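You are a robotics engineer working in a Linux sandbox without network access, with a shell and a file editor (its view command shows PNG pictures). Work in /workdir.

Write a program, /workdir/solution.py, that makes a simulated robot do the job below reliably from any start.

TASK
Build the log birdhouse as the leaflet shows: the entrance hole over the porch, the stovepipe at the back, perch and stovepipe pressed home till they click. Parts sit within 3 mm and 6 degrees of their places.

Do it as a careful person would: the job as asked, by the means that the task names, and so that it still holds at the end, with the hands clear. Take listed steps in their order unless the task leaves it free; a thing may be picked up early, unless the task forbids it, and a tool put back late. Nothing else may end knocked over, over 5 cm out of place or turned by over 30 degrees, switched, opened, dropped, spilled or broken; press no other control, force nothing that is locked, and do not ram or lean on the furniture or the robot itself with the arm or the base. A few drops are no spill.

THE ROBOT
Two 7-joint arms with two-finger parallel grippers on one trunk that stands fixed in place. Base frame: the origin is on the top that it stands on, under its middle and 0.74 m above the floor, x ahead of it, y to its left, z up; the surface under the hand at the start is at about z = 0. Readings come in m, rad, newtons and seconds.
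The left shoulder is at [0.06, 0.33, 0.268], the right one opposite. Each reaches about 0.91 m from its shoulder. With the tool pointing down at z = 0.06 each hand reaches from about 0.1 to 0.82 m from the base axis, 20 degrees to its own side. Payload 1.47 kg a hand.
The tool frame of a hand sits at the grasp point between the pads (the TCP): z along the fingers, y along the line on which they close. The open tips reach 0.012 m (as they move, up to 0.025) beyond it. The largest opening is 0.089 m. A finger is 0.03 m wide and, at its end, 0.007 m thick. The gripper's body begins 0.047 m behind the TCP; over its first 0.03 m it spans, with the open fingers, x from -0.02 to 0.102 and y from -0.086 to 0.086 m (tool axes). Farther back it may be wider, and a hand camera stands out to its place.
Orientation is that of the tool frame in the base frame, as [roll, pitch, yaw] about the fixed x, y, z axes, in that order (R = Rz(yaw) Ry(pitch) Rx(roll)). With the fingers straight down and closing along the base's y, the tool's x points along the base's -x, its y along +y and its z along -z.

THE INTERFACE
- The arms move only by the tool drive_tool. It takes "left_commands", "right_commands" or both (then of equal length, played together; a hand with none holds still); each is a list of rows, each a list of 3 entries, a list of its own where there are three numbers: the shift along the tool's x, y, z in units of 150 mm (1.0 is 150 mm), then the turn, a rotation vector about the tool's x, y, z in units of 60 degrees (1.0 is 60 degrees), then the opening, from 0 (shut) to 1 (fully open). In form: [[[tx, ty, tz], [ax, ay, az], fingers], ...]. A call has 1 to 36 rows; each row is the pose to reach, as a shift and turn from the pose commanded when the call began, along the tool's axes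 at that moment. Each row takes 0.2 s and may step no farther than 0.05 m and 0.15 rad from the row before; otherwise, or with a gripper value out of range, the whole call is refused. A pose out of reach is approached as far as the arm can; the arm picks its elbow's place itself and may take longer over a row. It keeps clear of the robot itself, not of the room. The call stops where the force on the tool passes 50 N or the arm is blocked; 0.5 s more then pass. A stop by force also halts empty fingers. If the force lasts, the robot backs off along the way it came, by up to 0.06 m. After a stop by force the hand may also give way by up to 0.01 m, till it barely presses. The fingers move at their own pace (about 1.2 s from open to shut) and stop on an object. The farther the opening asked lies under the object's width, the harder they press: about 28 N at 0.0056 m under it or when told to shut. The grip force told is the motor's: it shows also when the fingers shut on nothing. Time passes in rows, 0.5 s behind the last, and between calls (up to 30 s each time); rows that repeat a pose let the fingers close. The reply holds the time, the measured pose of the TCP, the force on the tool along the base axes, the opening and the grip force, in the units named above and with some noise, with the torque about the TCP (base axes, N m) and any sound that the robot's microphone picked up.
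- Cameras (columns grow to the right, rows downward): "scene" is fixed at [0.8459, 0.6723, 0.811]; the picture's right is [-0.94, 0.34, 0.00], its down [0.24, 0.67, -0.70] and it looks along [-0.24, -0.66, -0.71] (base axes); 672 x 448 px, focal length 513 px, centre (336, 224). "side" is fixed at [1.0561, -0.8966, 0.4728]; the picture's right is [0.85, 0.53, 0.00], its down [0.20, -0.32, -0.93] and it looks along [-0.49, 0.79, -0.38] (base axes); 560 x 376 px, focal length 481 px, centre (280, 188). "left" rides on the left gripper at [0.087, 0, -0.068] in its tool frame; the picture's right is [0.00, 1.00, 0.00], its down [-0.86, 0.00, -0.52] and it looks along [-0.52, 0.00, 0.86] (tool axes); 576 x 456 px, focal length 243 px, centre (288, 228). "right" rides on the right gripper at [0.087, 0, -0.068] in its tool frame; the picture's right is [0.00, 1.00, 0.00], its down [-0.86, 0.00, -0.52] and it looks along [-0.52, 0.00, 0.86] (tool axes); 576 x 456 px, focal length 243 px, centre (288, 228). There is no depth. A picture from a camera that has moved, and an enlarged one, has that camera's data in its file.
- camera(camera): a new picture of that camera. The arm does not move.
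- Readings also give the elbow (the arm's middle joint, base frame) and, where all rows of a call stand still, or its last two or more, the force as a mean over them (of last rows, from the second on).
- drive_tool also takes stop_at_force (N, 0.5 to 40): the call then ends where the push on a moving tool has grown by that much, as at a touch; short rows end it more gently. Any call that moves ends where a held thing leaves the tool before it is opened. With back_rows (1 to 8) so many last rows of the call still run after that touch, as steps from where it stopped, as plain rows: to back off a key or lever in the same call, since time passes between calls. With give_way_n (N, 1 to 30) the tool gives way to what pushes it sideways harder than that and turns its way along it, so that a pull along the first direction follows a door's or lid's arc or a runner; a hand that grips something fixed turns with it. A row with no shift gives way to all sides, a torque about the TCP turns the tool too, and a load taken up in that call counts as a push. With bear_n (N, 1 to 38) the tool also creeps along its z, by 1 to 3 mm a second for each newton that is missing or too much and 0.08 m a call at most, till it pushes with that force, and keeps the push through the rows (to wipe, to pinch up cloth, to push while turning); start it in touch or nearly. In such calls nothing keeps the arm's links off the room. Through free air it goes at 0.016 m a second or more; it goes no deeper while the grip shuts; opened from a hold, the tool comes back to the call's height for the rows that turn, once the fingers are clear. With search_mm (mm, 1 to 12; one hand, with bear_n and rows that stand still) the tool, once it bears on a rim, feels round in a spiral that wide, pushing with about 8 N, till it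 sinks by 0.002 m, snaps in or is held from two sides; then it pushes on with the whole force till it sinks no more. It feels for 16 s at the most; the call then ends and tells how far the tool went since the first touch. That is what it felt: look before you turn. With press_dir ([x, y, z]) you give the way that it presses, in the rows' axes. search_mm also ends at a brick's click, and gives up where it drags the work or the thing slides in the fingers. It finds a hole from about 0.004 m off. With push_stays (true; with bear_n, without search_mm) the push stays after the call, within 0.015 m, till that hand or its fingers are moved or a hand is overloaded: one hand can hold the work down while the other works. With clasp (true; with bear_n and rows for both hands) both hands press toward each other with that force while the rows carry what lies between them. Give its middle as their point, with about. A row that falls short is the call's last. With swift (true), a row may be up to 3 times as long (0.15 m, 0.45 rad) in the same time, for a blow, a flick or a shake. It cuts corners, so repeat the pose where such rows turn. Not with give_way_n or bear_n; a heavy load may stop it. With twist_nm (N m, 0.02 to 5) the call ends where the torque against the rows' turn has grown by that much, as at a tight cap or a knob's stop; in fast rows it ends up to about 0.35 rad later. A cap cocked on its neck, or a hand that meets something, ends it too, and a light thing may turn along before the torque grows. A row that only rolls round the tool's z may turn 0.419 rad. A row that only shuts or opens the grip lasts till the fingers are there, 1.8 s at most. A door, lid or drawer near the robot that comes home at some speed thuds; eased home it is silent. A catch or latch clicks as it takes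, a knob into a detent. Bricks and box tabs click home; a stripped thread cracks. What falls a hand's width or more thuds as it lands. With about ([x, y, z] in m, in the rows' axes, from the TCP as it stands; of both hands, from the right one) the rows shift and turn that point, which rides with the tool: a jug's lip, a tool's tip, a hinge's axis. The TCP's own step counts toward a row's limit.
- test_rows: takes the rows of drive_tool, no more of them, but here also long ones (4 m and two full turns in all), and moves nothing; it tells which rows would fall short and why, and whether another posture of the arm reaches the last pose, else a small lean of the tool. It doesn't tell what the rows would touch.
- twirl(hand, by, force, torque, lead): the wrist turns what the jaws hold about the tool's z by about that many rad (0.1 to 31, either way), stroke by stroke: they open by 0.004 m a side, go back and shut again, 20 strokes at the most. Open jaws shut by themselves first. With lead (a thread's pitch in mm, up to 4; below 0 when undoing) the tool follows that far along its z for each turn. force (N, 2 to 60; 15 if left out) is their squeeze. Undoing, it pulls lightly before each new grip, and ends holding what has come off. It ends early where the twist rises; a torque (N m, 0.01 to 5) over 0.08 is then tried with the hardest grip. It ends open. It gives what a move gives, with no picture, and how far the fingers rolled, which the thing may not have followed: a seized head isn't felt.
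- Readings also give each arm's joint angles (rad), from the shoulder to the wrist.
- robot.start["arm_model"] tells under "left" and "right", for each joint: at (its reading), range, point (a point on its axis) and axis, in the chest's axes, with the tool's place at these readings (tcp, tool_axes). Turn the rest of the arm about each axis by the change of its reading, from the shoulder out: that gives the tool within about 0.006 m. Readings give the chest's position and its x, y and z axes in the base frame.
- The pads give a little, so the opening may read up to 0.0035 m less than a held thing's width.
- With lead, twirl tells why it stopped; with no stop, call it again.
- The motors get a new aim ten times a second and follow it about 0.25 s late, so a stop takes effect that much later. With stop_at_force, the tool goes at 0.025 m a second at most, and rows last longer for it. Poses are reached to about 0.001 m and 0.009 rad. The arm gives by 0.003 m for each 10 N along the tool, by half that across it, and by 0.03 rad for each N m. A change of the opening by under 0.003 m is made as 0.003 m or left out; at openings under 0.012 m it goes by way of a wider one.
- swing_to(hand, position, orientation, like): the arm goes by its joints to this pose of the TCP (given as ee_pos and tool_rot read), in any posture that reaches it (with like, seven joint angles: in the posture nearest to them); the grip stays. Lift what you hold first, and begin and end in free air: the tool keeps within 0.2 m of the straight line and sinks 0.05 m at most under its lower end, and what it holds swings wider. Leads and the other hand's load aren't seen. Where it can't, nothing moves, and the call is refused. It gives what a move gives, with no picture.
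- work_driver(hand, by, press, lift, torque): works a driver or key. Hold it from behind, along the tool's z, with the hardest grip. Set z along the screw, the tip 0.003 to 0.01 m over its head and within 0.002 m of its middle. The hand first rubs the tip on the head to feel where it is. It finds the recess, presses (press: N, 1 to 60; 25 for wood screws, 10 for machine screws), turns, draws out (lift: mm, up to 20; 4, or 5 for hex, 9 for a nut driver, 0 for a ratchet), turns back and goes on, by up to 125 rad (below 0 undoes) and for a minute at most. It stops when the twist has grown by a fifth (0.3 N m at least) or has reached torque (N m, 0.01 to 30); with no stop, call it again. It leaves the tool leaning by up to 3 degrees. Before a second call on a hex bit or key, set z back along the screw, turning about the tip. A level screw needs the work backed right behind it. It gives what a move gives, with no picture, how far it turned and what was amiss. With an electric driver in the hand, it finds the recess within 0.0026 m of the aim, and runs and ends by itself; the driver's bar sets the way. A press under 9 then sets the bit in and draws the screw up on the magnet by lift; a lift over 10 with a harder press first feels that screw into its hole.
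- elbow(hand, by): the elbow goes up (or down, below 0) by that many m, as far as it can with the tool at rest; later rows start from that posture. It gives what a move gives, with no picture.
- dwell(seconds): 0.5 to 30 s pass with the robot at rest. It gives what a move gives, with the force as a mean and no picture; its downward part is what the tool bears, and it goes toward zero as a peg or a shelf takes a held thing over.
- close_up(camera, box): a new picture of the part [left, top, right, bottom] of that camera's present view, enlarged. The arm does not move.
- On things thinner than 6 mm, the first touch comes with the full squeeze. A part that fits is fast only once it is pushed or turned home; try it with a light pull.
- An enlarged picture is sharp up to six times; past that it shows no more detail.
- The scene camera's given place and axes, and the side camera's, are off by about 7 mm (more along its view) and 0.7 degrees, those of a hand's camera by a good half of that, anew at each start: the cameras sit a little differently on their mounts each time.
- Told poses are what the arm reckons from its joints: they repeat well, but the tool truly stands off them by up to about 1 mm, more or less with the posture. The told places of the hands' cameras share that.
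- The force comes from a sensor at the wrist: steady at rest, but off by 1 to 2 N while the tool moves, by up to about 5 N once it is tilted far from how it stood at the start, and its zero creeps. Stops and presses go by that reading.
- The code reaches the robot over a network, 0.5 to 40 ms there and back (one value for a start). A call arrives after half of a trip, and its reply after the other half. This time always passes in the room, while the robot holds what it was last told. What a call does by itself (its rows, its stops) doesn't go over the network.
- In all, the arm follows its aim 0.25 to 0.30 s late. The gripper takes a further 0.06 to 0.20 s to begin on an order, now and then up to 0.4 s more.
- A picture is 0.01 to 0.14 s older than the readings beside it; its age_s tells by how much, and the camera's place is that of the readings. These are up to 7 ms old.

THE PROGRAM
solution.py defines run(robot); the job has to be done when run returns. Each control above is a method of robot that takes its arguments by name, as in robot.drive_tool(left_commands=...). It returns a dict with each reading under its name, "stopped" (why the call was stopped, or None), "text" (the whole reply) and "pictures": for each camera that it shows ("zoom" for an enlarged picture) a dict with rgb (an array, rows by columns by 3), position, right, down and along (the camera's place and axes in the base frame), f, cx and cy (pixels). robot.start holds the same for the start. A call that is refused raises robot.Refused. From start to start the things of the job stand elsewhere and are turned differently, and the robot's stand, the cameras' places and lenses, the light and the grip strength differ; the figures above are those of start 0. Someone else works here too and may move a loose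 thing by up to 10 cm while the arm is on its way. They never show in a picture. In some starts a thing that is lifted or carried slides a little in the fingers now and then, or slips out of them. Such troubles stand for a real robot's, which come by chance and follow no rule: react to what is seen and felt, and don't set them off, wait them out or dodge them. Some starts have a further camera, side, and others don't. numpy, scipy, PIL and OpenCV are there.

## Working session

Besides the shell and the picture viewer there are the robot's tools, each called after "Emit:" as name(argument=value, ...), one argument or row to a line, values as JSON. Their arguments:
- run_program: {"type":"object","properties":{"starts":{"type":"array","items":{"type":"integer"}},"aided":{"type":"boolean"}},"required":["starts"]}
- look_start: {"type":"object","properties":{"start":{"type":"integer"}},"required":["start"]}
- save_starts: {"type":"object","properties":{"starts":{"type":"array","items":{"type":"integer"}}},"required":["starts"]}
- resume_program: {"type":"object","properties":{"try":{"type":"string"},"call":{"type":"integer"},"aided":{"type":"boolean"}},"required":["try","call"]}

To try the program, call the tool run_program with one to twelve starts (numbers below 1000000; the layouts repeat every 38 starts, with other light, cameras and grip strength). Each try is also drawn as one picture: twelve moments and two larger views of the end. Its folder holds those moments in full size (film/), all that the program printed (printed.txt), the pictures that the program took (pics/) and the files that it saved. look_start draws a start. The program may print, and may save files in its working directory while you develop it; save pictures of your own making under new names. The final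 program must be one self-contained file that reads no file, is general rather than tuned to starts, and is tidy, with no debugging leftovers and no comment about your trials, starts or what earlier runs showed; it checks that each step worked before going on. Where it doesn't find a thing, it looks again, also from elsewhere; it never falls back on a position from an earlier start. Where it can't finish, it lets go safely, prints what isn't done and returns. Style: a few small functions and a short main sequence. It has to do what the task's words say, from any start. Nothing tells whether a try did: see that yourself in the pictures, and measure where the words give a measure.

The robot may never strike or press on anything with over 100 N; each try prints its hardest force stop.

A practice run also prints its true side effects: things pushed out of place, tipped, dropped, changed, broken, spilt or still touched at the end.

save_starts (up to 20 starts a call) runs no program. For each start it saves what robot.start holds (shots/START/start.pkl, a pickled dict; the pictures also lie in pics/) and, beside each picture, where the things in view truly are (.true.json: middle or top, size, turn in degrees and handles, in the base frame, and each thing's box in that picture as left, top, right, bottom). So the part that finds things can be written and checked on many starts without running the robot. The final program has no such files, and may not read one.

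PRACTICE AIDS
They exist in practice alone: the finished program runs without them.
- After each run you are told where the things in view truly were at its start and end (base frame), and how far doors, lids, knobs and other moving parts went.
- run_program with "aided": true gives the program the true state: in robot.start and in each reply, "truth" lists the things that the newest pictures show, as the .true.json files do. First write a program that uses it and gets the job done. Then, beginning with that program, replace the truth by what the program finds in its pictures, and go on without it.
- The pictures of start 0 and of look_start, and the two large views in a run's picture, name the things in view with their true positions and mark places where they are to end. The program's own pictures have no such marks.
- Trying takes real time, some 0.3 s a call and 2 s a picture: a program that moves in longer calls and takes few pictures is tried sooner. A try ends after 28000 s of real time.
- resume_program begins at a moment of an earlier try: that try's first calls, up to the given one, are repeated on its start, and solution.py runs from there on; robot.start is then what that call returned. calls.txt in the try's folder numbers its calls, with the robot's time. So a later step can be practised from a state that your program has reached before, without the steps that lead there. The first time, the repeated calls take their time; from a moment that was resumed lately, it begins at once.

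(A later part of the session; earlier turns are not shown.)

```bash
cd /workdir; cat src/d_plan.py src/e_bench.py
```

```text
# ---------------------------------------------------------------- planning grasps

CORNER, CELLS = np.array([60, -760]), (860, 1520)


def heights(solids):
    """A map, in cells of 1 mm, of how high sets of points reach."""
    grid = np.zeros(CELLS, np.float32)
    for points in solids:
        np.maximum.at(grid, cells_of(points), points[:, 2].astype(np.float32))
    return grid


def cells_of(points):
    return tuple(np.clip(points[..., k] - (CORNER[k] - 0.5), 0, CELLS[k] - 1).astype(np.int32) for k in (0, 1))


def widen(grid, radius):
    return cv2.dilate(grid, cv2.getStructuringElement(cv2.MORPH_ELLIPSE * (radius < 10), (2 * radius + 1,) * 2))


def relief(parts):
    return heights(carry(part.pose, part_skin(part.kind, 1.5)) for part in parts)


def ground(base):
    grid = np.zeros(CELLS, np.float32)
    for corners in (carry(base.pose, corners) for corners, _ in JIG):
        rim = cv2.convexHull(np.rint(corners[:, :2] - CORNER)[:, ::-1].astype(np.int32))
        cv2.fillConvexPoly(grid, rim, corners[:, 2].mean())
    return grid


class Clutter:
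    """What stands in a hand's way, and the poses in which grasps have been tried."""

    def __init__(self, floor, parts, tried):
        things, self.tried = relief(parts), tried
        self.margins = [(widen(np.maximum(floor + over, things + beside * (things > 0)), beside), cost)
                        for beside, over, cost in ((1, -1.3, np.inf), (1, 0.3, 3), (3, 0.3, 2), (6, 1.8, 0.6))]

    def cost(self, arm, tools, width, opening):
        """How awkward each of these poses is for the arm and its hand."""
        cost = arm.postures(tools)[1] if len(tools) else np.zeros(0)
        reached = np.isfinite(cost)
        points = carry(tools[reached].astype(np.float32), hand_skin(width, opening))
        cells = cells_of(points)
        for grid, penalty in self.margins:
            cost[reached] += np.where((grid[cells] > points[..., 2]).any(1), penalty, 0)
        for pose in self.tried:
            cost += 3 * ((norm(tools[:, :3, 3] - pose[:3, 3], axis=1) < 15) & (tools[:, :3, 2] @ pose[:3, 2] > 0.99))
        free = np.isfinite(cost)
        if free.any():
            drawn_back = np.r_[shift(z=110) @ tools[free], tools[free] @ shift(z=-BACK)]
            cost[free] += 0.2 * arm.postures(drawn_back)[1].reshape(2, -1).sum(0)
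        return cost


@functools.cache
def hand_planes(gap):
    return [np.float32(ConvexHull(corners).equations - (0, 0, 0, 4 * (k > 7)))
            for k, (corners, _) in enumerate(hand(gap))]


def within_hand(points, gap, margin=0):
    """Whether any of these points, in the tool's frame, lies within the margin of a hand."""
    return any(((planes[:, :3] @ points.T + planes[:, 3:]).max(0) < margin).any() for planes in hand_planes(gap))


class Grip:
    """A way to hold a part across this width. Its axes have x along the line gripped and z toward the hand.

    The choices are the places along that line, the fingers' reaches below it, the hand's pitches along it and
    its leans across it, each with the best first. The pads have to touch the part over the shortest length.
    """

    def __init__(self, kind, width, axes, choices, shortest=5):
        self.kind, self.width, self.axes, self.choices, self.shortest = kind, width, axes, choices, shortest

    def length(self, grasp):
        """The length over which the pads would touch the part; below zero if they can't."""
        tip = fingertip(self.width)
        points = carry(inv(grasp).astype(np.float32), part_skin(self.kind, 1 if self.kind == 'stovepipe' else 2.5))
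        points = points[points[:, 2] < tip + 0.5]
        if within_hand(points, self.width + 2):
            return -1
        between = points[(np.abs(points[:, 0]) < 15) & (points[:, 2] > tip - 39)]
        touching = [between[side * between[:, 1] > self.width / 2 - 0.8, 0] for side in (-1, 1)]
        return min(np.ptp(line) if len(line) else -1 for line in touching)

    def grasps(self):
        """The costs of the tool's poses in the part's frame that hold it, and these poses, cheapest first."""
        (places, reaches, pitches, _), found = self.choices, []
        for place, reach, pitch, lean, flip in itertools.product(*self.choices, (0, 180)):
            grasp = (self.axes @ shift(place) @ turn('x', lean) @ shift(z=4 - reach) @ turn('y', pitch)
                     @ shift(-11 * np.sign(pitch)) @ turn('z', flip) @ DOWN @ shift(z=4 - fingertip(self.width)))
            length = self.length(grasp)
            cost = (abs(place - places[0]) / 25 + abs(pitch - pitches[0]) / 25 + 0.5 * reaches.index(reach)
                    + abs(lean) / (1.5 if self.kind == 'sill' else 12) + 3 * ramp(length, 16, 5)
                    + 1.5 * (self.kind == 'stovepipe' and flip > 0))
            if length >= self.shortest:
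                found.append((cost, grasp))
        found.sort(key=lambda choice: choice[0])
        return np.array([cost for cost, _ in found]), np.array([grasp for _, grasp in found])


def both(*sizes):
    return (0,) + tuple(size * sign for size in sizes for sign in (1, -1))


ACROSS = turn('z', 90)
SLANTS = (45, 35, 55, 25, 0, 15, -15, -30)
GRIPS = [
    Grip('log', 22, shift(), (both(10, 20, 32, 55), (8, 5.5, 3), both(15, 30), both(8, 15, 21))),
    Grip('sill', 22, shift(), (both(10, 20, 35, 55), (-0.7, -2), both(12, 25, 40), both(5, 10, 15))),
    Grip('sill', 22, DOWN, (both(20, 35)[::-1], (6, 4), both(20, 40), both(5))),
    Grip('gable', 10, shift(z=48), (both(12, 25, 35), (12, 4, 22), both(15, 30, 45), both())),
    Grip('gable', 77.8, shift(z=28.4) @ turn('x', -90), (both(), (3, 1.5), both(15, 30), both()), 0),
    Grip('roof', 16, shift(z=80), (both(15, 30), (5,), both(15, 30), both())),
    Grip('perch', 14, shift(), ((30, 38, 22, 46, 14, 54, 6), (6.5, 4), SLANTS, both(10))),
    Grip('perch', 80.5, shift(30.55) @ ACROSS, (both(6), (5, 3), both(20), both()), 0),
    Grip('stovepipe', 16, shift(), ((9, 12, 6, 15, 3, 0, -4, -8), (6, 4.5), SLANTS, both(10))),
    Grip('stovepipe', 36.2, shift(18.1) @ ACROSS, (both(6), (5, 3), both(20), both()), 0),
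]


def roll(pose):
    return (np.degrees(np.arctan2(pose[2, 1], pose[2, 2])) + 90) % 180 - 90


def unrolled(pose):
    return pose @ turn('x', -np.degrees(np.arctan2(pose[2, 1], pose[2, 2])))


class Move:
    """Which arm takes a part with which grip, grasp and opening, and to which pose.

    A move that puts the part in has its seat; one that passes it on has the other hand's move to follow.
    """

    def __init__(self, cost, arm, part, grip, grasp, opening, goal=None):
        self.cost, self.arm, self.part, self.grip, self.grasp = cost, arm, part, grip, grasp
        self.opening, self.origin, self.goal, self.seat, self.sequel = opening, part.pose, goal, None, None


def pickups(arm, part, clutter, batch=60):
    """Batches of the grasps that are free where the part lies: least own cost, costs, grip, grasps and opening."""
    upright = turn('x', -roll(part.pose) * (part.kind == 'log'))
    for grip in GRIPS:
        if grip.kind == part.kind and (part.pose @ upright @ grip.axes)[2, 2] > 0.5:
            costs, choices = grip.grasps
            for first, play in itertools.product(range(0, len(costs), batch), (10, 5)):
                own, some = costs[first:first + batch], upright @ choices[first:first + batch]
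                cost = own + (play < 10) + clutter.cost(arm, part.pose @ some, grip.width, grip.width + play)
                free = np.isfinite(cost)
                yield own[0], cost[free], grip, some[free], grip.width + play


def can_grip(arms, part, clutter):
    return any(len(batch[1]) for arm in arms for batch in pickups(arm, part, clutter))


def cheapest(arms, part, goals, clutter, limit=30):
    """The best way, if any, to bring the part to one of the goals, which come as pairs of cost and pose."""
    best, poses = None, np.array([pose for _, pose in goals])
    for arm in arms:
        for least, costs, grip, some, opening in pickups(arm, part, clutter):
            if least + 1 > limit:
                break
            some, costs = some[costs < limit], costs[costs < limit]
            there = clutter.cost(arm, (poses[None] @ some[:, None]).reshape(-1, 4, 4), grip.width, grip.width + 6)
            total = there.reshape(len(some), len(goals)) + costs[:, None] + [cost for cost, _ in goals]
            if total.size and total.min() < limit:
                which, goal = np.unravel_index(total.argmin(), total.shape)
                limit, best = total.min(), Move(total.min(), arm, part, grip, some[which], opening, poses[goal])
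    return best


def clash(first, second):
    """Whether two hands that hold the same part would come too near each other."""
    return any(within_hand(carry(inv(one.grasp) @ other.grasp, hand_skin(other.grip.width, other.opening)), gap, 6)
               for one, other in ((first, second), (second, first)) for gap in (one.grip.width, one.opening))


def meet(giving, taking, clutter):
    """Completes a move that passes a part on with the handiest pose in which the two hands face each other."""
    across = giving.grasp[:3, 2] - taking.grasp[:3, 2]
    pose = frame(rotation=Rotation.align_vectors([(0, taking.arm.side, 0)], [across])[0].as_matrix())
    poses = np.array([shift(630, 0, 220) @ turn('z', yaw) @ turn('y', spin) @ pose
                      for yaw in both(25) for spin in range(0, 360, 20)])
    costs = sum(move.cost + clutter.cost(move.arm, poses @ move.grasp, move.grip.width, move.opening)
                for move in (giving, taking))
    move = Move(costs.min(), giving.arm, giving.part, giving.grip, giving.grasp, giving.opening, poses[costs.argmin()])
    move.sequel = taking
    return move


def turn_over(arms, part, clutter):
    """A move, if any, that passes an overturned part to the other hand, which takes it the usual way."""
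    usual, moves = next(grip for grip in GRIPS if grip.kind == part.kind), []
    for giver, taker in (arms, arms[::-1]):
        givings = [Move(cost, giver, part, grip, grasp, opening) for _, costs, grip, some, opening
                   in pickups(giver, part, clutter) for cost, grasp in zip(costs, some)]
        takings = [Move(cost, taker, part, usual, grasp @ shift(z=3), usual.width + 14)
                   for cost, grasp in zip(*usual.grasps)]
        for giving in sorted(givings, key=lambda move: move.cost)[:8]:
            fitting = (taking for taking in takings if not clash(giving, taking))
            moves += [meet(giving, taking, clutter) for taking in itertools.islice(fitting, 8)]
    return min((move for move in moves if move.cost < 30), key=lambda move: move.cost, default=None)


def seats(kind, pose):
    """The poses in which a hand may leave a part that belongs at this one, with their costs."""
    if kind in PLUGS:
        ways = [pose @ turn('x', angle) for angle in range(0, 360, 20)]
    else:
        ways = [pose] if kind == 'roof' else [pose, pose @ turn('z', 180)]
    return [(cost, shift(z=drop) @ way) for way in ways for cost, drop in ((0, 0), (2, 4))]


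PLUGS = ('perch', 'stovepipe')
UPRIGHT = turn('y', -90)
COURSES, EAVES = 0.5 + 10.9 * np.arange(7), 77.3
STEPS = ([('perch', shift(PORCH) @ UPRIGHT), ('sill', shift(y=PIN)), ('sill', shift(y=-PIN))]
         + [('log', shift(side, 0, COURSES[course]) @ ACROSS if course % 2 else shift(0, side, COURSES[course]))
            for course in range(1, 7) for side in (PIN, -PIN)]
         + [('entrance gable', shift(PIN, 0, EAVES) @ ACROSS), ('plain gable', shift(-PIN, 0, EAVES) @ ACROSS),
            ('roof', shift(z=EAVES)), ('stovepipe', shift(PEG, 0, RIDGE) @ UPRIGHT)])


# ---------------------------------------------------------------- the workbench

KIT = ['roof', 'gable', 'gable'] + ['log'] * 12 + ['sill', 'sill', 'perch', 'stovepipe']
LOOKOUTS = [(440, 400), (640, 400), (640, 190), (440, 190), (440, -190), (640, -190), (640, -400), (440, -400)]
# The height of each part's origin over what it lies on, and its pitch there.
LYING = {'roof': (0.7, 0), 'gable': (10.8, 0), 'log': (10.8, 0), 'sill': (0, 0), 'perch': (6.8, -2.7),
         'stovepipe': (6.4, -7.4)}


class Bench:
    """What the robot knows of the table, and its ways of moving and looking there."""

    def __init__(self, robot):
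        self.arms, self.refusal = [Arm(robot, name) for name in ('left', 'right')], robot.Refused
        self.base, self.fixed, self.parts, self.lost, self.tried = None, [], [], [], []
        self.floor, self.working, self.handling = np.zeros(CELLS, np.float32), None, None

    def others(self, part=None):
        return self.fixed + [other for other in self.parts if other is not part]

    def loose(self):
        return [part for part in self.parts if not part.placed]

    def clutter(self, *leaving):
        return Clutter(self.floor, [part for part in self.others() if part not in leaving], self.tried)

    def bed(self, kind):
        """The part from which this kind's seat is reckoned."""
        return next(part for part in self.parts if part.kind == 'roof') if kind == 'stovepipe' else self.base

    def missing(self):
        return list((Counter(KIT) - Counter(part.kind for part in self.parts)).elements())

    def lose(self, part):
        part.placed = False
        self.parts.remove(part)
        self.lost.append(part)

    # Moving.

    def skyline(self, load):
        """The height to keep over. It allows for loose parts that have been shifted, and for any not yet found."""
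        standing = widen(np.maximum(self.floor, relief(self.others(load))), 28)
        loose = widen(relief([part for part in self.loose() if part is not load]), 110)
        return np.maximum(np.maximum(standing, loose), 110 if self.missing() else 32) + 10

    def travel(self, arm, goal, move=None, opening=None):
        """Takes the hand, and the part that it moves, over everything to the goal or to right above it."""
        if self.working not in (None, arm):
            self.park()
        self.working, points = arm, hand_skin(10, 88 if arm.gap > 40 else 40)
        if move:
            points = np.r_[points, carry(inv(move.grasp), part_skin(move.part.kind, 5))]
        arm.cross(goal, points, self.skyline(move and move.part))
        arm.move([arm.aim], opening, rest=1)

    def park(self):
        if self.working:
            self.travel(self.working, self.working.parking)
        self.working = None

    # Looking.

    def look(self, target, distance, bearings, elevation=68, arms=None):
        """A picture of the target from the handiest of these bearings; None if the hands can get to none."""
        poses = np.array([viewpoint(target, distance, bearing, elevation) for bearing in bearings])
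        choices = []
        for arm in arms or self.arms:
            joints, strain = arm.postures(poses)
            effort = strain + 0.2 * np.abs(joints - arm.joints).max(1) + (arm is not self.working) / 2
            choices += [(cost - arm.side * target[1] / 150, arm, pose) for cost, pose in zip(effort, poses) if cost < 6]
        if not choices:
            return None
        _, arm, pose = min(choices, key=lambda choice: choice[0])
        self.travel(arm, pose)
        return arm.picture()

    def scan(self, targets, bearing):
        views = [self.look((x, y, 0), 310, [np.sign(y) * bearing], 85)
                 or self.look((x, y, 0), 310, range(0, 360, 45), 75) for x, y in targets]
        return [view for view in views if view]

    def find_missing(self, views=()):
        """Looks where parts were last seen, then over the whole table from several sides, till all are found."""
        places = [part.pose[:2, 3] + side * np.array([40, 70]) for part in self.lost for side in (-1, 1)]
        views = list(views)
        for targets, bearing in [(places, 90)] + [(LOOKOUTS, bearing) for bearing in (-90, 0, 150)]:
            views += self.scan(targets, bearing)
            self.doubt(views)
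            for kinds in views and (('roof', 'gable', 'log'), ('sill', 'perch', 'stovepipe')):
                found = search([kind for kind in self.missing() if kind in kinds], views, self.others(), hints=self.lost)
                self.parts += found
                for part in found:
                    self.refine(part, best_views(views, part.pose[:3, 3]))
            if not self.missing():
                break
        self.lost = []

    def doubt(self, views):
        """Gives up as lost the loose parts that are plainly not where they were."""
        for view in views:
            view.cover(self.others())
        for part in self.loose():
            near = [view for view in best_views(views, part.pose[:3, 3], 3) if overlooks(view, part.pose[:3, 3])]
            if near and len(marks(part.shape, part.pose, near)) >= 40:
                pose = align(part.shape, part.pose, near, np.multiply(SPREAD[part.kind], 0.25))
                if support(part.shape, pose, near) < 0.4:
                    self.lose(part)

    def lying(self, part, x, y, yaw):
        """The pose in which the part would lie at this place; a sill may slope over the edge of the board."""
        (height, pitch), place = LYING[part.kind], shift(x, y) @ turn('z', yaw)
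        if part.kind != 'sill':
            return shift(z=self.floor[cells_of(place[:3, 3])] + height) @ place @ turn('y', pitch)
        sole = level(np.linspace(-70, 70, 71), np.linspace(-11, 11, 12), 1).reshape(-1, 3)
        along, across, z = linprog((0, 0, 1), -sole, -self.floor[cells_of(carry(place, sole))], bounds=(None, None)).x
        return place @ twist(np.r_[0, 0, z, np.degrees(np.arctan([across, -along, 0]))])

    def refine(self, part, views):
        """Measures a loose part afresh, as lying flat if the views allow that. Returns whether it is there."""
        for view in views:
            view.cover(self.others(part))
        shape, rolls = part.shape, part.kind == 'log'
        free = align(shape, part.pose, views, np.multiply(SPREAD[part.kind], 0.3), (10, 6, 4, 3, 2))
        flat = self.lying(part, *free[:2, 3], heading(free))
        tries = [(0, (6, 4, 3, 2, 1.5))] + [(y, (3, 2, 1.5)) for y in both(3, 6)]
        lies = [max((align(shape, flat @ shift(y=y), views, (3, 3, 0.3, 0.1, 0.1, 3), reaches) for y, reaches in tries),
                    key=lambda pose: evidence(shape, pose, views))]
        lies += [align(shape, flat @ over, views, (3, 3, 0.3, 8, 0.1, 3), axes=inv(over))
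                 for over in [turn('x', roll(free))] * rolls + ROLLED.get(part.kind, [])]
        scores = [evidence(shape, pose, views) for pose in lies]
        scores[:2] = [score + share * (30 + abs(score)) for score, share in zip(scores, (0.15, 0.08 * rolls))]
        flat = lies[np.argmax(scores)]
        even = np.ptp(self.floor[cells_of(carry(flat, part_skin(part.kind, 9) * (1, 0.1 if rolls else 1, 1)))]) < 1
        part.pose = max((support(shape, flat, views) + (0.25 if even else 0.03), 1, flat),
                        (support(shape, free, views), 0, free))[2]
        if rolls:
            part.pose = unrolled(part.pose) @ turn('x', roll(part.pose))
        return support(shape, part.pose, views) > 0.5

    def side_views(self, part):
        """Slanting pictures of both faces of a gable or of the roof."""
        yaw = heading(part.pose)
        views = [self.look(part.pose[:3, 3] + (0, 0, 50), 230, [yaw + side + k for k in (0, 20, -20)], 52)
                 for side in (90, -90)]
        views = [view for view in views if view]
        if not (views and self.refine(part, views)):
            self.lose(part)
            raise Trouble(f'the {part.kind} is not where it was')
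        return views


def entrance(gable, views):
    """How much the gable's face changes along its grain where the entrance hole would be, in all of the views."""
    changes = []
    for view in views:
        side = np.sign(carry(inv(gable.pose), view.camera[None, :3, 3])[0, 1])
        face = carry(gable.pose, level(np.linspace(-18, 18, 9), np.arange(18, 42), 4.9 * side)[..., [0, 2, 1]])
        if view.shows(face, 0).mean() > 0.9:
            changes.append(norm(np.diff(np.log(pixels(view.rgb, view.project(face)) + 20), 2, axis=0), axis=2).mean())
    return min(changes, default=0.18)


def find_base(bench):
    """The base's pose, roughly."""
    for y, bearing in ((0, 90), (0, -90), (80, 0), (-80, 180)):
        view = bench.look((490, y, 40), 240, [bearing], 72, bench.arms[:1])
        if view:
            view.arm.board_colour = board_colour([view])
            for base in search(['base'], [view], [], ((380, 580), (-160, 160))):
                if support(base.shape, base.pose, [view]) > 0.7:
                    return shift(*base.pose[:2, 3], RESTING['base']) @ turn('z', heading(base.pose))
    raise Trouble('the base was not found')


def mount(views, lens, base, reaches):
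    """The camera's pose on the hand and the base's pose, near the given ones, that agree with the views."""
    def scene(values):
        return [(view, view.tool @ lens @ twist(values[:6]), SHAPES['base'], base @ twist(values[6:])) for view in views]

    values = settle(scene, (4, 4, 5, 0.6, 0.6, 0.6, 5, 5, 0.1, 0.1, 0.1, 2), reaches)
    return lens @ twist(values[:6]), base @ twist(values[6:])


def calibrate(bench, arm, base):
    """Finds how the hand's camera sits from pictures of the base's pins. Returns the base's pose and the pictures."""
    shape, views, zooms, trials = SHAPES['base'], [], [], []
    for bearing in (90, 0, -90, 180):
        view = bench.look(carry(base, np.array([[20, 0, 35]]))[0], 215, [arm.side * bearing], arms=[arm])
        if view:
            views.append(view)
            zooms.append(arm.close_up(view, carry(base, box((-62, 112), (-62, 62), (0, 90)))))
    base = align(shape, base, views, (6, 6, 0.1, 0.1, 0.1, 3), (14, 10, 8, 6))
    for (x, y), z in itertools.product([(0, 0), (6, 0), (-6, 0), (0, 6), (0, -6)], both(8, 16, 24)):
        arm.lens, pose = mount(views, LENS @ shift(x, y, z), base, (12, 8, 6, 4, 3, 2))
        trials.append((support(shape, pose, views) - abs(x + y) / 100, arm.lens, pose))
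    _, arm.lens, base = max(trials, key=lambda trial: trial[0])
    arm.lens, base = mount(zooms, arm.lens, base, (10, 6, 4, 3, 2, 2))
    if len(zooms) < 3 or support(shape, base, zooms) < 0.6:
        raise Trouble(f'the {arm.name} camera could not be calibrated')
    return base, views


def get_to_know(bench):
    """Finds the base, calibrates both cameras on it, and finds the leaflet and the parts."""
    for arm in bench.arms[::-1]:
        bench.working = arm
        bench.park()
    base, views = find_base(bench), []
    for arm, lookouts in zip(bench.arms, (LOOKOUTS[3::-1], LOOKOUTS[4:])):
        base, own = calibrate(bench, arm, base)
        bench.base = bench.base or Part('base', base)
        arm.shift_by(bench.base.pose[:3, 3] - base[:3, 3])
        own += bench.scan(lookouts, 90)
        arm.board_colour = board_colour(own)
        views += own
    for view in views:
        view.cover([])
    leaflet = Part('leaflet', fit('leaflet', spots('leaflet', views, ((220, 380), (-150, 150)))[0][1], views))
    bench.floor, bench.fixed = ground(bench.base), [bench.base, leaflet]
    for arm in bench.arms:
        arm.leaflet_top = carry(leaflet.pose, leaflet.shape[0][0][2:4])
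    bench.find_missing(views)
```

```bash
cd /workdir; cat src/f_build.py
```

```text
# ---------------------------------------------------------------- choosing the next move

def havens(bench, part, count, shunning=()):
    """For each way round, the roomiest few places on the board to set the part down: pairs of cost and pose."""
    taken = (relief(bench.others(part)) > 0) | (np.abs(bench.floor - bench.base.pose[2, 3] + 11) > 1)
    room = cv2.distanceTransform(np.uint8(~taken), cv2.DIST_L2, 3)
    places, found = level(np.arange(390, 680, 10), np.arange(-420, 421, 10), 0).reshape(-1, 3), []
    for yaw in range(0, 360, 30):
        around = room[cells_of(places[:, None] + carry(turn('z', yaw), part_skin(part.kind, 9)))].min(1)
        cost = (3 * ramp(around, 40, 8) + ramp(places[:, 0], 560, 680) + 1e3 * (around < 8)
                + norm(places[:, :2] - part.pose[:2, 3], axis=1) / 300)
        for spot in shunning:
            cost += 6 * ramp(norm(places[:, :2] - spot[:2, 3], axis=1), 200, 100)
        for _ in range(count):
            best = cost.argmin()
            if cost[best] < 1e3:
                found.append((cost[best], bench.lying(part, *places[best, :2], yaw)))
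            cost += 1e3 * (norm(places - places[best], axis=1) < 70)
    return sorted(found, key=lambda haven: haven[0])


def set_downs(kind, places):
    """The poses in which a hand may leave a part at these places; a log may be left rolled."""
    rolls = (0, 30, -30, 55, -55) if kind == 'log' else (0,)
    return [(cost + abs(angle) / 8 + drop / 2, shift(z=drop) @ pose @ turn('x', angle))
            for cost, pose in places for angle in rolls for drop in (0, 4)]


def detour(bench, part, goals, direct):
    """The best move, if any, to a place from which the part's goal is easier to reach than by the direct move."""
    clutter, places, limit = bench.clutter(part), [], direct.cost - 2.5 if direct else 14
    if not can_grip(bench.arms, part, clutter):
        return None
    for cost, pose in havens(bench, part, 3):
        onward = cheapest(bench.arms, Part(part.kind, pose), goals, clutter, min([limit] + [c + 2 - cost for c, _ in places]))
        if onward:
            places.append((cost + onward.cost, pose))
    places.sort(key=lambda place: place[0])
    for first in range(0, len(places), 4):
        move = cheapest(bench.arms, part, set_downs(part.kind, places[first:first + 4]), clutter,
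                        direct.cost + places[0][0] if direct else 45)
        if move or direct:
            return move
    return None


def clear_way(bench, part, seat):
    """A move, if any, that takes away a loose part which keeps the hand from this one or from its seat."""
    stuck = not can_grip(bench.arms, part, bench.clutter(part))
    spot = part.pose if stuck else seat
    near = sorted((norm(carry(other.pose, part_skin(other.kind, 9)) - spot[:3, 3], axis=1).min(), index, other)
                  for index, other in enumerate(bench.loose()) if other is not part)
    near = [other for distance, _, other in near if distance < 110]
    if stuck and not can_grip(bench.arms, part, bench.clutter(part, *near)):
        return None
    for other in sorted(near, key=lambda other: stuck and not can_grip(bench.arms, part, bench.clutter(part, other))):
        places = havens(bench, other, 1, (part.pose, seat))[:6]
        move = places and cheapest(bench.arms, other, set_downs(other.kind, places), bench.clutter(other))
        if move:
            return move
    return None


def next_move(bench, parts, seat):
    """A move that seats one of the parts, or else one that prepares for that; None if no grasp serves."""
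    parts = sorted(parts, key=lambda part: norm(part.pose[:2, 3] - seat[:2, 3]))
    goals, move = seats(parts[0].kind, seat), None
    if parts[0].overturned:
        return turn_over(bench.arms, parts[0], bench.clutter(parts[0])) or clear_way(bench, parts[0], seat)
    for part in parts:
        move = cheapest(bench.arms, part, goals, bench.clutter(part), move.cost if move else 30) or move
        if move and move.cost < 3.5:
            break
    if move:
        move.seat = seat
    for part in parts:
        if not move or (move.seat is seat and move.part is part and move.cost > 7 + 3 * (part.kind in PLUGS)):
            move = detour(bench, part, goals, move) or move
    for part in parts:
        move = move or clear_way(bench, part, seat)
    return move


# ---------------------------------------------------------------- handling parts

def confirm(bench, move):
    """Makes sure that the part is still where the move was planned for, and corrects for small errors."""
    part, before, view = move.part, move.part.pose, move.arm.picture()
    view.cover(bench.others(part))
    if len(marks(part.shape, part.pose, [view])) >= 30 and not bench.refine(part, [view]):
        bench.lose(part)
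    distance, angle = apart(move.origin, part.pose)
    if bench.lost or distance > 4 or angle > 8:
        raise Trouble(f'the {part.kind} is not where it was')
    if part.kind == 'log':
        move.grasp = turn('x', roll(before) - roll(part.pose)) @ move.grasp


def fetch(bench, move):
    """Grips the part and lifts it a little. A sill is widest at the bottom, so the fingertips feel for the board."""
    arm, part = move.arm, move.part
    bench.tried.append(part.pose @ move.grasp)
    bench.travel(arm, part.pose @ move.grasp @ shift(z=-BACK), opening=move.opening)
    for _ in range(2):
        confirm(bench, move)
        tool = part.pose @ move.grasp
        if apart(arm.aim, tool @ shift(z=-BACK))[0] < 1.5:
            break
        arm.slide(tool @ shift(z=-BACK), rest=2)
    deeper, bench.handling = 3 * (part.kind == 'sill'), move
    if arm.feel(tool @ shift(z=-4), 6) > 1 or arm.feel(tool @ shift(z=deeper), 4, 1) > 2 + deeper:
        raise Trouble(f'the fingers met something beside the {part.kind}')
    arm.grip(0)
    check_grip(move)
    arm.move(arm.rows(shift(z=12) @ tool, 4), rest=2)
    measure_grasp(bench, move)


def gripping(move):
    return move.arm.opening == 0 and -7 < move.arm.gap - move.grip.width < 2.5


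def check_grip(move):
    if not gripping(move):
        raise Trouble(f'the {move.part.kind} is not in the fingers')


SLIPS = [np.zeros(6)] + [np.eye(6)[k] * size * sign for k, size in ((0, 4), (0, 9), (2, 4), (4, 5), (4, 12))
                         for sign in (1, -1)]


def measure_grasp(bench, move):
    """Sees how the part sits in the fingers."""
    check_grip(move)
    arm, shape = move.arm, move.part.shape
    view = arm.picture()
    view.cover([part for part in bench.loose() if part is not move.part])
    pose = view.tool @ inv(move.grasp)
    grasp = inv(move.grip.axes) @ move.grasp
    axes = move.grip.axes @ shift((grasp @ shift(z=18))[0, 3]) @ turn('x', roll(grasp))
    spread = np.array([3, 0.4, 2, 6 if move.part.kind in ('log', 'sill') else 0.3, 3, 0.3])
    kept = align(shape, pose, [view], spread * (0.3, 1, 0.3, 1, 0.3, 1), (3, 2, 1.5), axes)
    slipped = max((align(shape, pose @ axes @ twist(slip) @ inv(axes), [view], spread, reaches, axes)
                   for slip in SLIPS for reaches in ((12, 8, 5, 3, 2), (5, 3, 2))),
                  key=lambda pose: evidence(shape, pose, [view]))
    move.part.pose = slipped if evidence(shape, slipped, [view]) > evidence(shape, kept, [view]) + 7 else kept
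    seen = marks(shape, move.part.pose, [view])
    if len(seen) > 40 and seen.mean() < 0.4:
        raise Trouble(f'the {move.part.kind} sits oddly in the fingers')
    move.grasp = inv(move.part.pose) @ view.tool


def hold_over(bench, move, height):
    """Brings the part to this height over its goal, checking how it sits in the fingers."""
    arm, pose, width = move.arm, shift(z=height) @ move.goal, move.grip.width
    if norm(arm.aim[:2, 3] - (pose @ move.grasp)[:2, 3]) > 15 or apart(arm.aim, pose @ move.grasp)[1] > 5:
        bench.travel(arm, pose @ move.grasp, move)
    else:
        arm.slide(pose @ move.grasp, rest=2)
    for _ in range(4):
        measure_grasp(bench, move)
        if np.isinf(bench.clutter(move.part).cost(arm, (shift(z=6) @ move.goal @ move.grasp)[None], width, width + 2)[0]):
            raise Trouble(f'the {move.part.kind} has slipped too far in the fingers')
        distance, angle = apart(move.part.pose, pose)
        arm.slide(pose @ move.grasp, rest=2)
        if distance < 2.5 and angle < 2:
            break


def lower(move):
    """Lowers the part till it rests. Returns how high over its goal that is."""
    tool = move.goal @ move.grasp
    if move.arm.feel(shift(z=7) @ tool, 8) < 2:
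        move.arm.feel(shift(z=-2.5) @ tool, 4, 1)
    return clearance(move)


def clearance(move):
    return move.arm.tool[2, 3] - (move.goal @ move.grasp)[2, 3]


def let_go(bench, move):
    arm, bench.handling = move.arm, None
    arm.grip(max(arm.gap, move.grip.width) + 6)
    arm.drive(arm.rows(arm.aim @ shift(z=-BACK)) + [arm.aim @ shift(z=-BACK)] * 2)


def set_down(bench, move):
    """Sets the part down on the board, or the roof on the gables."""
    hold_over(bench, move, 20)
    if lower(move) > 6:
        raise Trouble(f'the {move.part.kind} met something on its way down')
    let_go(bench, move)
    move.part.pose = move.goal


def aim_at_board(bench, move, places):
    """Makes the handiest of these places, or of a few roomy ones, the goal for a part that is already held."""
    places = places + set_downs(move.part.kind, havens(bench, move.part, 2))
    tools = np.array([pose @ move.grasp for _, pose in places])
    costs = bench.clutter(move.part).cost(move.arm, tools, move.grip.width, move.grip.width + 6)
    move.goal = places[np.argmin(costs + [cost for cost, _ in places])][1]


def pass_on(bench, giving):
    """Passes the part to the other hand. Returns that hand's move, which ends on the board."""
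    taking, taker = giving.sequel, giving.sequel.arm
    hold_over(bench, giving, 0)
    tool, bench.working = giving.goal @ taking.grasp, taker
    bench.travel(taker, tool @ shift(z=-2 * BACK), opening=taking.opening)
    taker.slide(tool @ shift(z=-2 * BACK))
    taker.slide(tool @ shift(z=-BACK), rest=2)
    if taker.feel(tool, 5) < 1.5:
        taker.grip(0)
    leaving, staying = (giving, taking) if gripping(taking) else (taking, giving)
    let_go(bench, leaving)
    leaving.arm.slide(leaving.arm.aim @ shift(z=-BACK))
    bench.working, bench.handling = leaving.arm, staying
    bench.park()
    bench.working = staying.arm
    measure_grasp(bench, taking)
    aim_at_board(bench, taking, [])
    return taking


ALONG = [(0, 0), (2, 0), (-2, 0), (0, 1.6), (0, -1.6), (4, 0), (-4, 0)]
AROUND = [(0, 0)] + [(r * np.cos(a), r * np.sin(a)) for r, step in ((1.5, 6), (3, 3)) for a in CIRCLE[::step]]


def thread(bench, move):
    """Lowers a sill, log or gable over its two pins."""
    mouth = bench.base.pose[2, 3] + 81 + (0 if move.part.kind == 'sill' else 10.5) - move.goal[2, 3]
    for nudge in ALONG:
        hold_over(bench, move, mouth + 7)
        move.arm.slide(move.goal @ shift(*nudge, mouth + 5) @ move.grasp)
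        if move.arm.feel(move.goal @ shift(*nudge, mouth - 8) @ move.grasp, 3.5, 1.5) < 4:
            break
    else:
        raise Trouble(f'the {move.part.kind} did not go over the pins')
    move.goal = move.goal @ shift(*nudge)
    lower(move)
    for _ in range(2):
        for radius in (1.2, 1.8, 2.4, 1.5, 2.1):
            if clearance(move) > 1.3:
                move.arm.jiggle(radius)
        if clearance(move) < 2.1:
            return let_go(bench, move)
        measure_grasp(bench, move)
    raise Trouble(f'the {move.part.kind} did not go all the way down')


def plug(bench, move):
    """Starts the perch in its hole, or the stovepipe on its peg."""
    move.arm.clicked, slack = False, move.goal[2, 3] - move.seat[2, 3]
    for nudge in AROUND:
        hold_over(bench, move, 14)
        move.arm.slide(shift(*nudge, 13 - slack) @ move.goal @ move.grasp, rest=1)
        if move.arm.feel(shift(*nudge, 0) @ move.goal @ move.grasp, 6, 1) + slack < 4.5:
            return let_go(bench, move)
    raise Trouble(f'the {move.part.kind} did not find its place')


def press_home(bench, part):
    """Feels with the fingertips whether the perch or the stovepipe stands, and presses on it till it clicks."""
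    arm, top = bench.working, carry(part.pose, part_skin(part.kind, 9))[:, 2].max() + fingertip(0)
    tools = np.array([shift(*part.pose[:2, 3], top) @ turn('z', yaw) @ DOWN for yaw in range(0, 360, 30)])
    tool = tools[bench.clutter(part).cost(arm, tools, 2, 4).argmin()]
    bench.travel(arm, shift(z=20) @ tool, opening=0)
    arm.slide(shift(z=12) @ tool, rest=2)
    standing = arm.feel(shift(z=-4) @ tool, 4, 1) > 0
    for force in (10, 15, 20, 26, 32, 38):
        if standing and not arm.clicked:
            arm.press(force)
    arm.slide(shift(z=BACK) @ tool, rest=2)
    if not standing:
        bench.lose(part)
        raise Trouble(f'the {part.kind} is not in its place')
    if not arm.clicked:
        raise Trouble(f'the {part.kind} did not click')


def back_out(bench):
    """Ends a move that went wrong. A part that is still in the fingers is set down on the board."""
    move = bench.handling
    if move:
        held = gripping(move)
        if held:
            aim_at_board(bench, move, [(4, move.origin)])
            bench.travel(move.arm, shift(z=20) @ move.goal @ move.grasp, move)
            lower(move)
        move.part.pose = move.arm.aim @ inv(move.grasp)
        if not (held and clearance(move) < 2):
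            bench.lose(move.part)
        let_go(bench, move)


# ---------------------------------------------------------------- the job

def candidates(bench, name):
    """The loose parts that may go in next. Gables are told apart by the hole, the roof's ends by the peg."""
    kind = name.split()[-1]
    parts = [part for part in bench.loose() if part.kind == kind]
    overturned = [part for part in parts if part.overturned]
    if name == 'entrance gable' and not overturned:
        changes = [entrance(gable, bench.side_views(gable)) for gable in parts]
        parts = [gable for gable, change in zip(parts, changes) if change == max(changes) > 0.15]
    if kind == 'roof' and parts:
        parts[0].pose = fit('roof', parts[0].pose, bench.side_views(parts[0]))
    if not parts:
        raise Trouble(f'the {name} was not found')
    return overturned or parts


def advance(bench, name, seat):
    """Makes one move toward putting the named part in. Returns the part once it is in."""
    kind = name.split()[-1]
    if bench.lost or (kind in bench.missing() and (kind != 'log' or all(part.kind != kind for part in bench.loose()))):
        bench.find_missing()
    parts = candidates(bench, name)
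    move = next_move(bench, parts, seat)
    if not move:
        bench.lose(parts[0])
        raise Trouble(f'the fingers cannot get at the {name}')
    fetch(bench, move)
    if move.seat is None:
        return set_down(bench, pass_on(bench, move) if move.sequel else move)
    {'roof': set_down, 'perch': plug, 'stovepipe': plug}.get(kind, thread)(bench, move)
    move.part.pose, move.part.placed = seat, True
    return move.part


def check_seat(bench, part):
    """Looks whether the part is in its place, first from where the hand is."""
    views = [bench.working.picture()]
    for bearing in (None, 0, 90):
        if bearing is not None:
            views.append(bench.look(part.pose[:3, 3] + (0, 0, 25), 230, [bearing + k for k in (20, -20, 160, 200)], 58))
        views = [view for view in views if view]
        for view in views:
            view.cover(bench.others(part))
        pose = align(part.shape, part.pose, views, (1.5, 1.5, 1.5, 1.5, 1.5, 1.5))
        distance, angle = apart(pose, part.pose)
        if support(part.shape, pose, views) > 0.6 and distance < 3 and angle < 5:
            part.pose = pose if part.kind == 'roof' else part.pose
            return
    part.pose, part.placed = pose, False
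    if support(part.shape, pose, views) < 0.6:
        bench.lose(part)
    raise Trouble(f'the {part.kind} is not in its place')


def install(bench, name, seat):
    """Puts the named part in, in as many moves and attempts as it takes."""
    part, troubles = None, Counter()
    for _ in range(16):
        try:
            back_out(bench)
            part = part if part and part.placed else advance(bench, name, bench.bed(name).pose @ seat)
            if part:
                return (press_home if part.kind in PLUGS else check_seat)(bench, part)
        except (Trouble, bench.refusal) as trouble:
            print(f'{name}: {trouble}')
            troubles[str(trouble)] += 1
            if troubles[str(trouble)] > 4:
                break
    raise Trouble(f'the {name} could not be put in')


def withdraw(bench):
    """Sets down what a hand still holds, and takes the hands clear."""
    for step in (back_out, Bench.park):
        try:
            step(bench)
        except (Trouble, bench.refusal) as trouble:
            print(trouble)


def run(robot):
    bench, steps = Bench(robot), list(STEPS)
    try:
        get_to_know(bench)
        while steps:
            install(bench, *steps[0])
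            steps.pop(0)
    except (Trouble, robot.Refused) as trouble:
        print(f'Stopped: {trouble}. Not put in: {", ".join(name for name, _ in steps)}.')
    withdraw(bench)
```

```bash
cd /workdir; cat dev/x8.py dev/resume.py; cat t_p.py t_f.py t_h.py; cat lg.sh; cat dv.py
```

```text
def run(robot):
    b=resumed(_Rec(robot),'runs/038_start0/state0123.pkl',0);_S['bench']=b;_S['views']=[]
    try: install(b,*STEPS[2])
    except Trouble as e: print(e)
    print('leant',_S.get('leant',0))
import pickle
np.set_printoptions(precision=1,suppress=True,linewidth=170)
def resumed(robot,f,i):
    s=pickle.load(open('/workdir/'+f,'rb'));now=robot.start
    class Rb:
        start=pickle.load(open(f'/workdir/shots/{i%38}/start.pkl','rb'));Refused=robot.Refused
    b=Bench(Rb);b.fixed=[Part(k,p) for k,p in s['fixed']];b.base=b.fixed[0];b.floor=ground(b.base)
    for k,p,pl in s['parts']:
        q=Part(k,p);q.placed=pl;b.parts.append(q)
    for a in b.arms:
        a.robot=robot
        a.leaflet_top=carry(b.fixed[1].pose,b.fixed[1].shape[0][0][2:4]);a.lens,a.offset,a.board_colour=s['arms'][a.name][:3]
        a.read(now);a.aim=a.tool;a.opening=a.gap
    b.working=next((a for a in b.arms if a.name==s['working']),None)
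    return b
def shot(robot,point,name,half=110,cam='scene'):
    p=robot.camera(camera=cam)['pictures'][cam] if cam not in shot.c else shot.c[cam];shot.c[cam]=p
    d=np.array(point)/1000-p['position'];z=d@p['along'];u,v=p['cx']+p['f']*(d@p['right'])/z,p['cy']+p['f']*(d@p['down'])/z;h=half/1000/z*p['f']
    q=robot.close_up(camera=cam,box=[int(u-h*1.5),int(v-h),int(u+h*1.5),int(v+h)])['pictures']['zoom']
    cv2.imwrite(name+'.jpg',np.ascontiguousarray(q['rgb'][...,::-1]))
shot.c={}
from dv import *
S='runs/019_start2/state0061.pkl'
for i in map(int,sys.argv[1:]):
    b=load_state(f"v/state{i}.pkl",i)
    out=[];t0=time.time()
    for p in b.parts:
        if p.kind=='log': p.pose=unrolled(p.pose)@turn('x',roll(p.pose))
    for name,seat in STEPS:
        kind=name.split()[-1];seat=b.bed(name).pose@seat
        for k in range(5):
            ps=[p for p in b.loose() if p.kind==kind]
            m=next_move(b,ps,seat) if ps else None
            if not m:
                out.append('!!'+kind)
                if ps: ps[0].pose,ps[0].placed=seat,True
                break
            tl=[np.degrees(np.arccos(-(T@m.grasp)[2,2].clip(-1,1))) for T in(m.part.pose,m.goal)]
            out.append(('' if m.seat is not None else '>')+m.part.kind[:2]+m.arm.name[0].upper()+('!w%.0f '%m.grip.width if m.grip.shortest==0 else '')+'%.0f'%m.cost+('(%.0f/%.0f)'%tuple(tl) if m.cost>6 or kind in('perch','stovepipe') else ''))
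            fin=m.seat is not None;m.part.pose=seat if fin else m.goal;m.part.placed=fin
            if fin: break
    print(i,'%.0fs'%(time.time()-t0),' '.join(out),flush=True)
from dv import *
def offline(i):
    base,arms,V=calibrated(i)
    views=[v for k,vs in V.items() if k[1]!='calibz' for v in vs]
    class Rb: start=pickle.load(open(f'/workdir/shots/{i}/start.pkl','rb'));Refused=KeyError
    b=Bench(Rb);b.arms=list(arms.values());b.base=Part('base',base)
    leaflet=Part('leaflet',fit('leaflet',spots('leaflet',views,((220,380),(-150,150)))[0][1],views))
    b.floor,b.fixed=ground(b.base),[b.base,leaflet];b.scan=lambda *a:[]
    return b,views
if __name__=='__main__':
  for i in [int(a) for a in sys.argv[1:]] or STARTS:
    t=time.time();b,views=offline(i);b.find_missing(views)
    pickle.dump(dict(base=b.base.pose,fixed=[(p.kind,p.pose) for p in b.fixed],parts=[(p.kind,p.pose,p.placed) for p in b.parts],working=None,
            arms={x.name:(x.lens,x.offset,x.board_colour,x.aim,x.opening,x.gap) for x in b.arms},views=[]),open(f'v/state{i}.pkl','wb'))
    print(i,'%.0fs'%(time.time()-t),b.missing(),[(p.kind[:2],*(p.pose[:3,3]-b.base.pose[:3,3]*(1,1,0)).round().astype(int).tolist(),round(np.degrees(np.arctan2(p.pose[1,0],p.pose[0,0])))) for p in b.parts if p.kind in PLUGS],[round(roll(p.pose)) for p in b.parts if p.kind in('log','sill')],flush=True)
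from dv import *
for R,c0,cs in(('runs/034_start0',123,(131,133)),('runs/038_start9',129,(133,135)),('runs/038_start0',123,(128,))):
    b=load_state(f'{R}/state{c0:04d}.pkl',int(R[-1]));s=[p for p in b.loose() if p.kind=='sill'][0]
    print(R,s.pose[:3,3],s.pose[2,:2],roll(s.pose));L=b.lying(s,*s.pose[:2,3],heading(s.pose));print(' rest',L[:3,3],L[2,:2],roll(L))
    refs=[int(l.split()[0]) for l in open(R+'/log.txt') if 'REFUSED' in l]
    for c in cs:
        v=pic_view(R,b,c-sum(r<c for r in refs),32);v.cover(b.others(s))
        L=b.lying(s,*s.pose[:2,3],heading(s.pose))
        for nm,T in(('free',align(s.shape,s.pose,[v],np.multiply(SPREAD['sill'],.3),(10,6,4,3,2))),('rest',align(s.shape,L,[v],(3,3,.3,.1,.1,3))),('restfree',align(s.shape,L,[v],(3,3,2,4,1,3)))):
            print('  ',c,nm,T[:3,3],T[2,:2],round(roll(T),1),'%.2f %.0f'%(support(s.shape,T,[v]),evidence(s.shape,T,[v])))
        b.refine(s,[v]);print('   ->',s.pose[:3,3],round(roll(s.pose),1))
    cv2.imwrite(f'v/s{R[-1]}.png',draw(v,[(s.shape,s.pose)],700))
cv2.imwrite('v/b5.png',np.hstack([cv2.imread(f'v/s{k}.png') for k in '09']))
#!/bin/bash
# brief view of a try's log
for d in "$@"; do echo "== $d"; grep -v "^ *File\|^    [ a-z~^]*[a-z~^]\|Traceback" $d/log.txt | grep "DETOUR\|PRINT\|LOSE\|!!\|stop\|text\|FOUND; missing \['\|room\|unlike\|press\|rim\|Error" | cut -c1-170 | uniq -f2 | head -${N:-30}; done
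import pickle,glob,time,json,sys
from montage import montage
exec(open('/workdir/sol.py').read())
np.set_printoptions(precision=2,suppress=True,linewidth=170)
def data(i):
    f=sorted(glob.glob(f'/workdir/runs/*_start{i}/views.pkl'))[0]
    yb,out=pickle.load(open(f,'rb'))
    class Rb: start=pickle.load(open(f'/workdir/shots/{i}/start.pkl','rb'))
    arms={n:Arm(Rb,n) for n in('left','right')};V={}
    for n,tag,gap,pic,tool in out:
        arms[n].gap=gap;v=View(pic,arms[n]);v.read=tool;V.setdefault((n,tag),[]).append(v)
    return yb,arms,V
def truth(i):
    d=json.load(open(f'/workdir/shots/{i}/pics/000_scene.true.json'));return d['things'] if isinstance(d,dict) else d
def bgr(v): return v.rgb[...,::-1].astype(np.uint8).copy()
def draw(v,items,crop=None,im=None):
    im=bgr(v) if im is None else im
    P=[a[2] for sh,T in items for a in outline(v,sh,T)]
    if not P: return im if not crop else cv2.resize(im,(crop,crop))
    P=np.concatenate(P)
    if crop:
        c=(P.max(0)+P.min(0))/2;k=min(6,crop/((P.max(0)-P.min(0)).max()+30))
        im=cv2.warpAffine(im,np.array([[k,0,crop/2-k*c[0]],[0,k,crop/2-k*c[1]]]),(crop,crop),flags=cv2.INTER_CUBIC);P=(P-c)*k+crop/2
    for p in P: cv2.circle(im,tuple(np.round(p*16).astype(int).tolist()),10,(255,255,0),-1,cv2.LINE_AA,4)
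    return im
STARTS=(0,2,3,4,7,8,9,11,15,16,18)
def calibrated(i):
    yb,arms,V=data(i);base=None
    for n,a in arms.items():
        a.board_colour=board_colour(V[n,'survey'])
        B=align(SHAPES['base'],shift(465,yb,20),V[n,'calib'][:1],(6,6,.1,.1,.1,3),(8,6,4,3,2))
        def scene(p): return [(v,v.tool@a.lens@twist(p[:6]),SHAPES['base'],B@twist(p[6:])) for v in V[n,'calibz']]
        p=settle(scene,[4,4,5,.6,.6,.6,5,5,.1,.1,.1,2],(24,16,10,6,4,3,2,2))
        a.lens=a.lens@twist(p[:6]);B=B@twist(p[6:])
        if base is None: base=B
        a.offset=base[:3,3]-B[:3,3]
    for vs in V.values():
        for v in vs: v.cover([])
    return base,arms,V
def tpose(t):
    return np.array(t['centre'])*1000,t['yaw'],t['tilt']
def load_state(f,i):
    s=pickle.load(open(f,'rb'))
    class Rb: start=pickle.load(open(f'/workdir/shots/{i%38}/start.pkl','rb'));Refused=KeyError
    b=Bench(Rb);b.fixed=[Part(k,p) for k,p in s['fixed']];b.base=b.fixed[0];b.floor=ground(b.base)
    for k,p,pl in s['parts']:
        q=Part(k,p);q.placed=pl;b.parts.append(q)
    for a in b.arms:
        a.leaflet_top=carry(b.fixed[1].pose,b.fixed[1].shape[0][0][2:4]);a.lens,a.offset,a.board_colour=s['arms'][a.name][:3]
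    return b

def run_views(run,b):
    """call number -> View, for the pictures up to the last state file"""
    s=pickle.load(open(sorted(glob.glob(run+'/state*.pkl'))[-1],'rb'));out={};A={a.name:a for a in b.arms}
    for f in glob.glob(run+'/pics/*_left.json')+glob.glob(run+'/pics/*_right.json'):
        d=json.load(open(f));n=f.split('_')[-1][:-5];d['rgb']=np.zeros((456,576,3),np.uint8)
        t=View(d,A[n]).told
        for c,nm,told,gap in s['views']:
            if nm==n and c not in out and np.abs(told-t).max()<1e-3:
                d['rgb']=cv2.imread(f[:-5]+'.png')[...,::-1];A[n].gap=gap;out[c]=View(d,A[n]);break
    return out
def pic_view(run,b,call,gap=25):
    """the View taken at this call (numbered as in log.txt of a whole run)"""
    cs=[int(l.split()[0]) for l in open(run+'/calls.txt') if l.split()[-1] in('camera','close_up')]
    fs=sorted((f for f in glob.glob(run+'/pics/*.json') if not f.split('/')[-1].startswith('000')),key=lambda f:int(f.split('/')[-1].split('_')[0]))
    f=fs[len(fs)-len(cs)+cs.index(call)];d=json.load(open(f));d['rgb']=cv2.imread(f[:-5]+'.png')[...,::-1]
    a=b.arms[f.endswith('right.json')];a.gap=gap;return View(d,a)
def last_state(run): return load_state(sorted(glob.glob(run+'/state*'))[-1],int(run.split('start')[-1]))
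```

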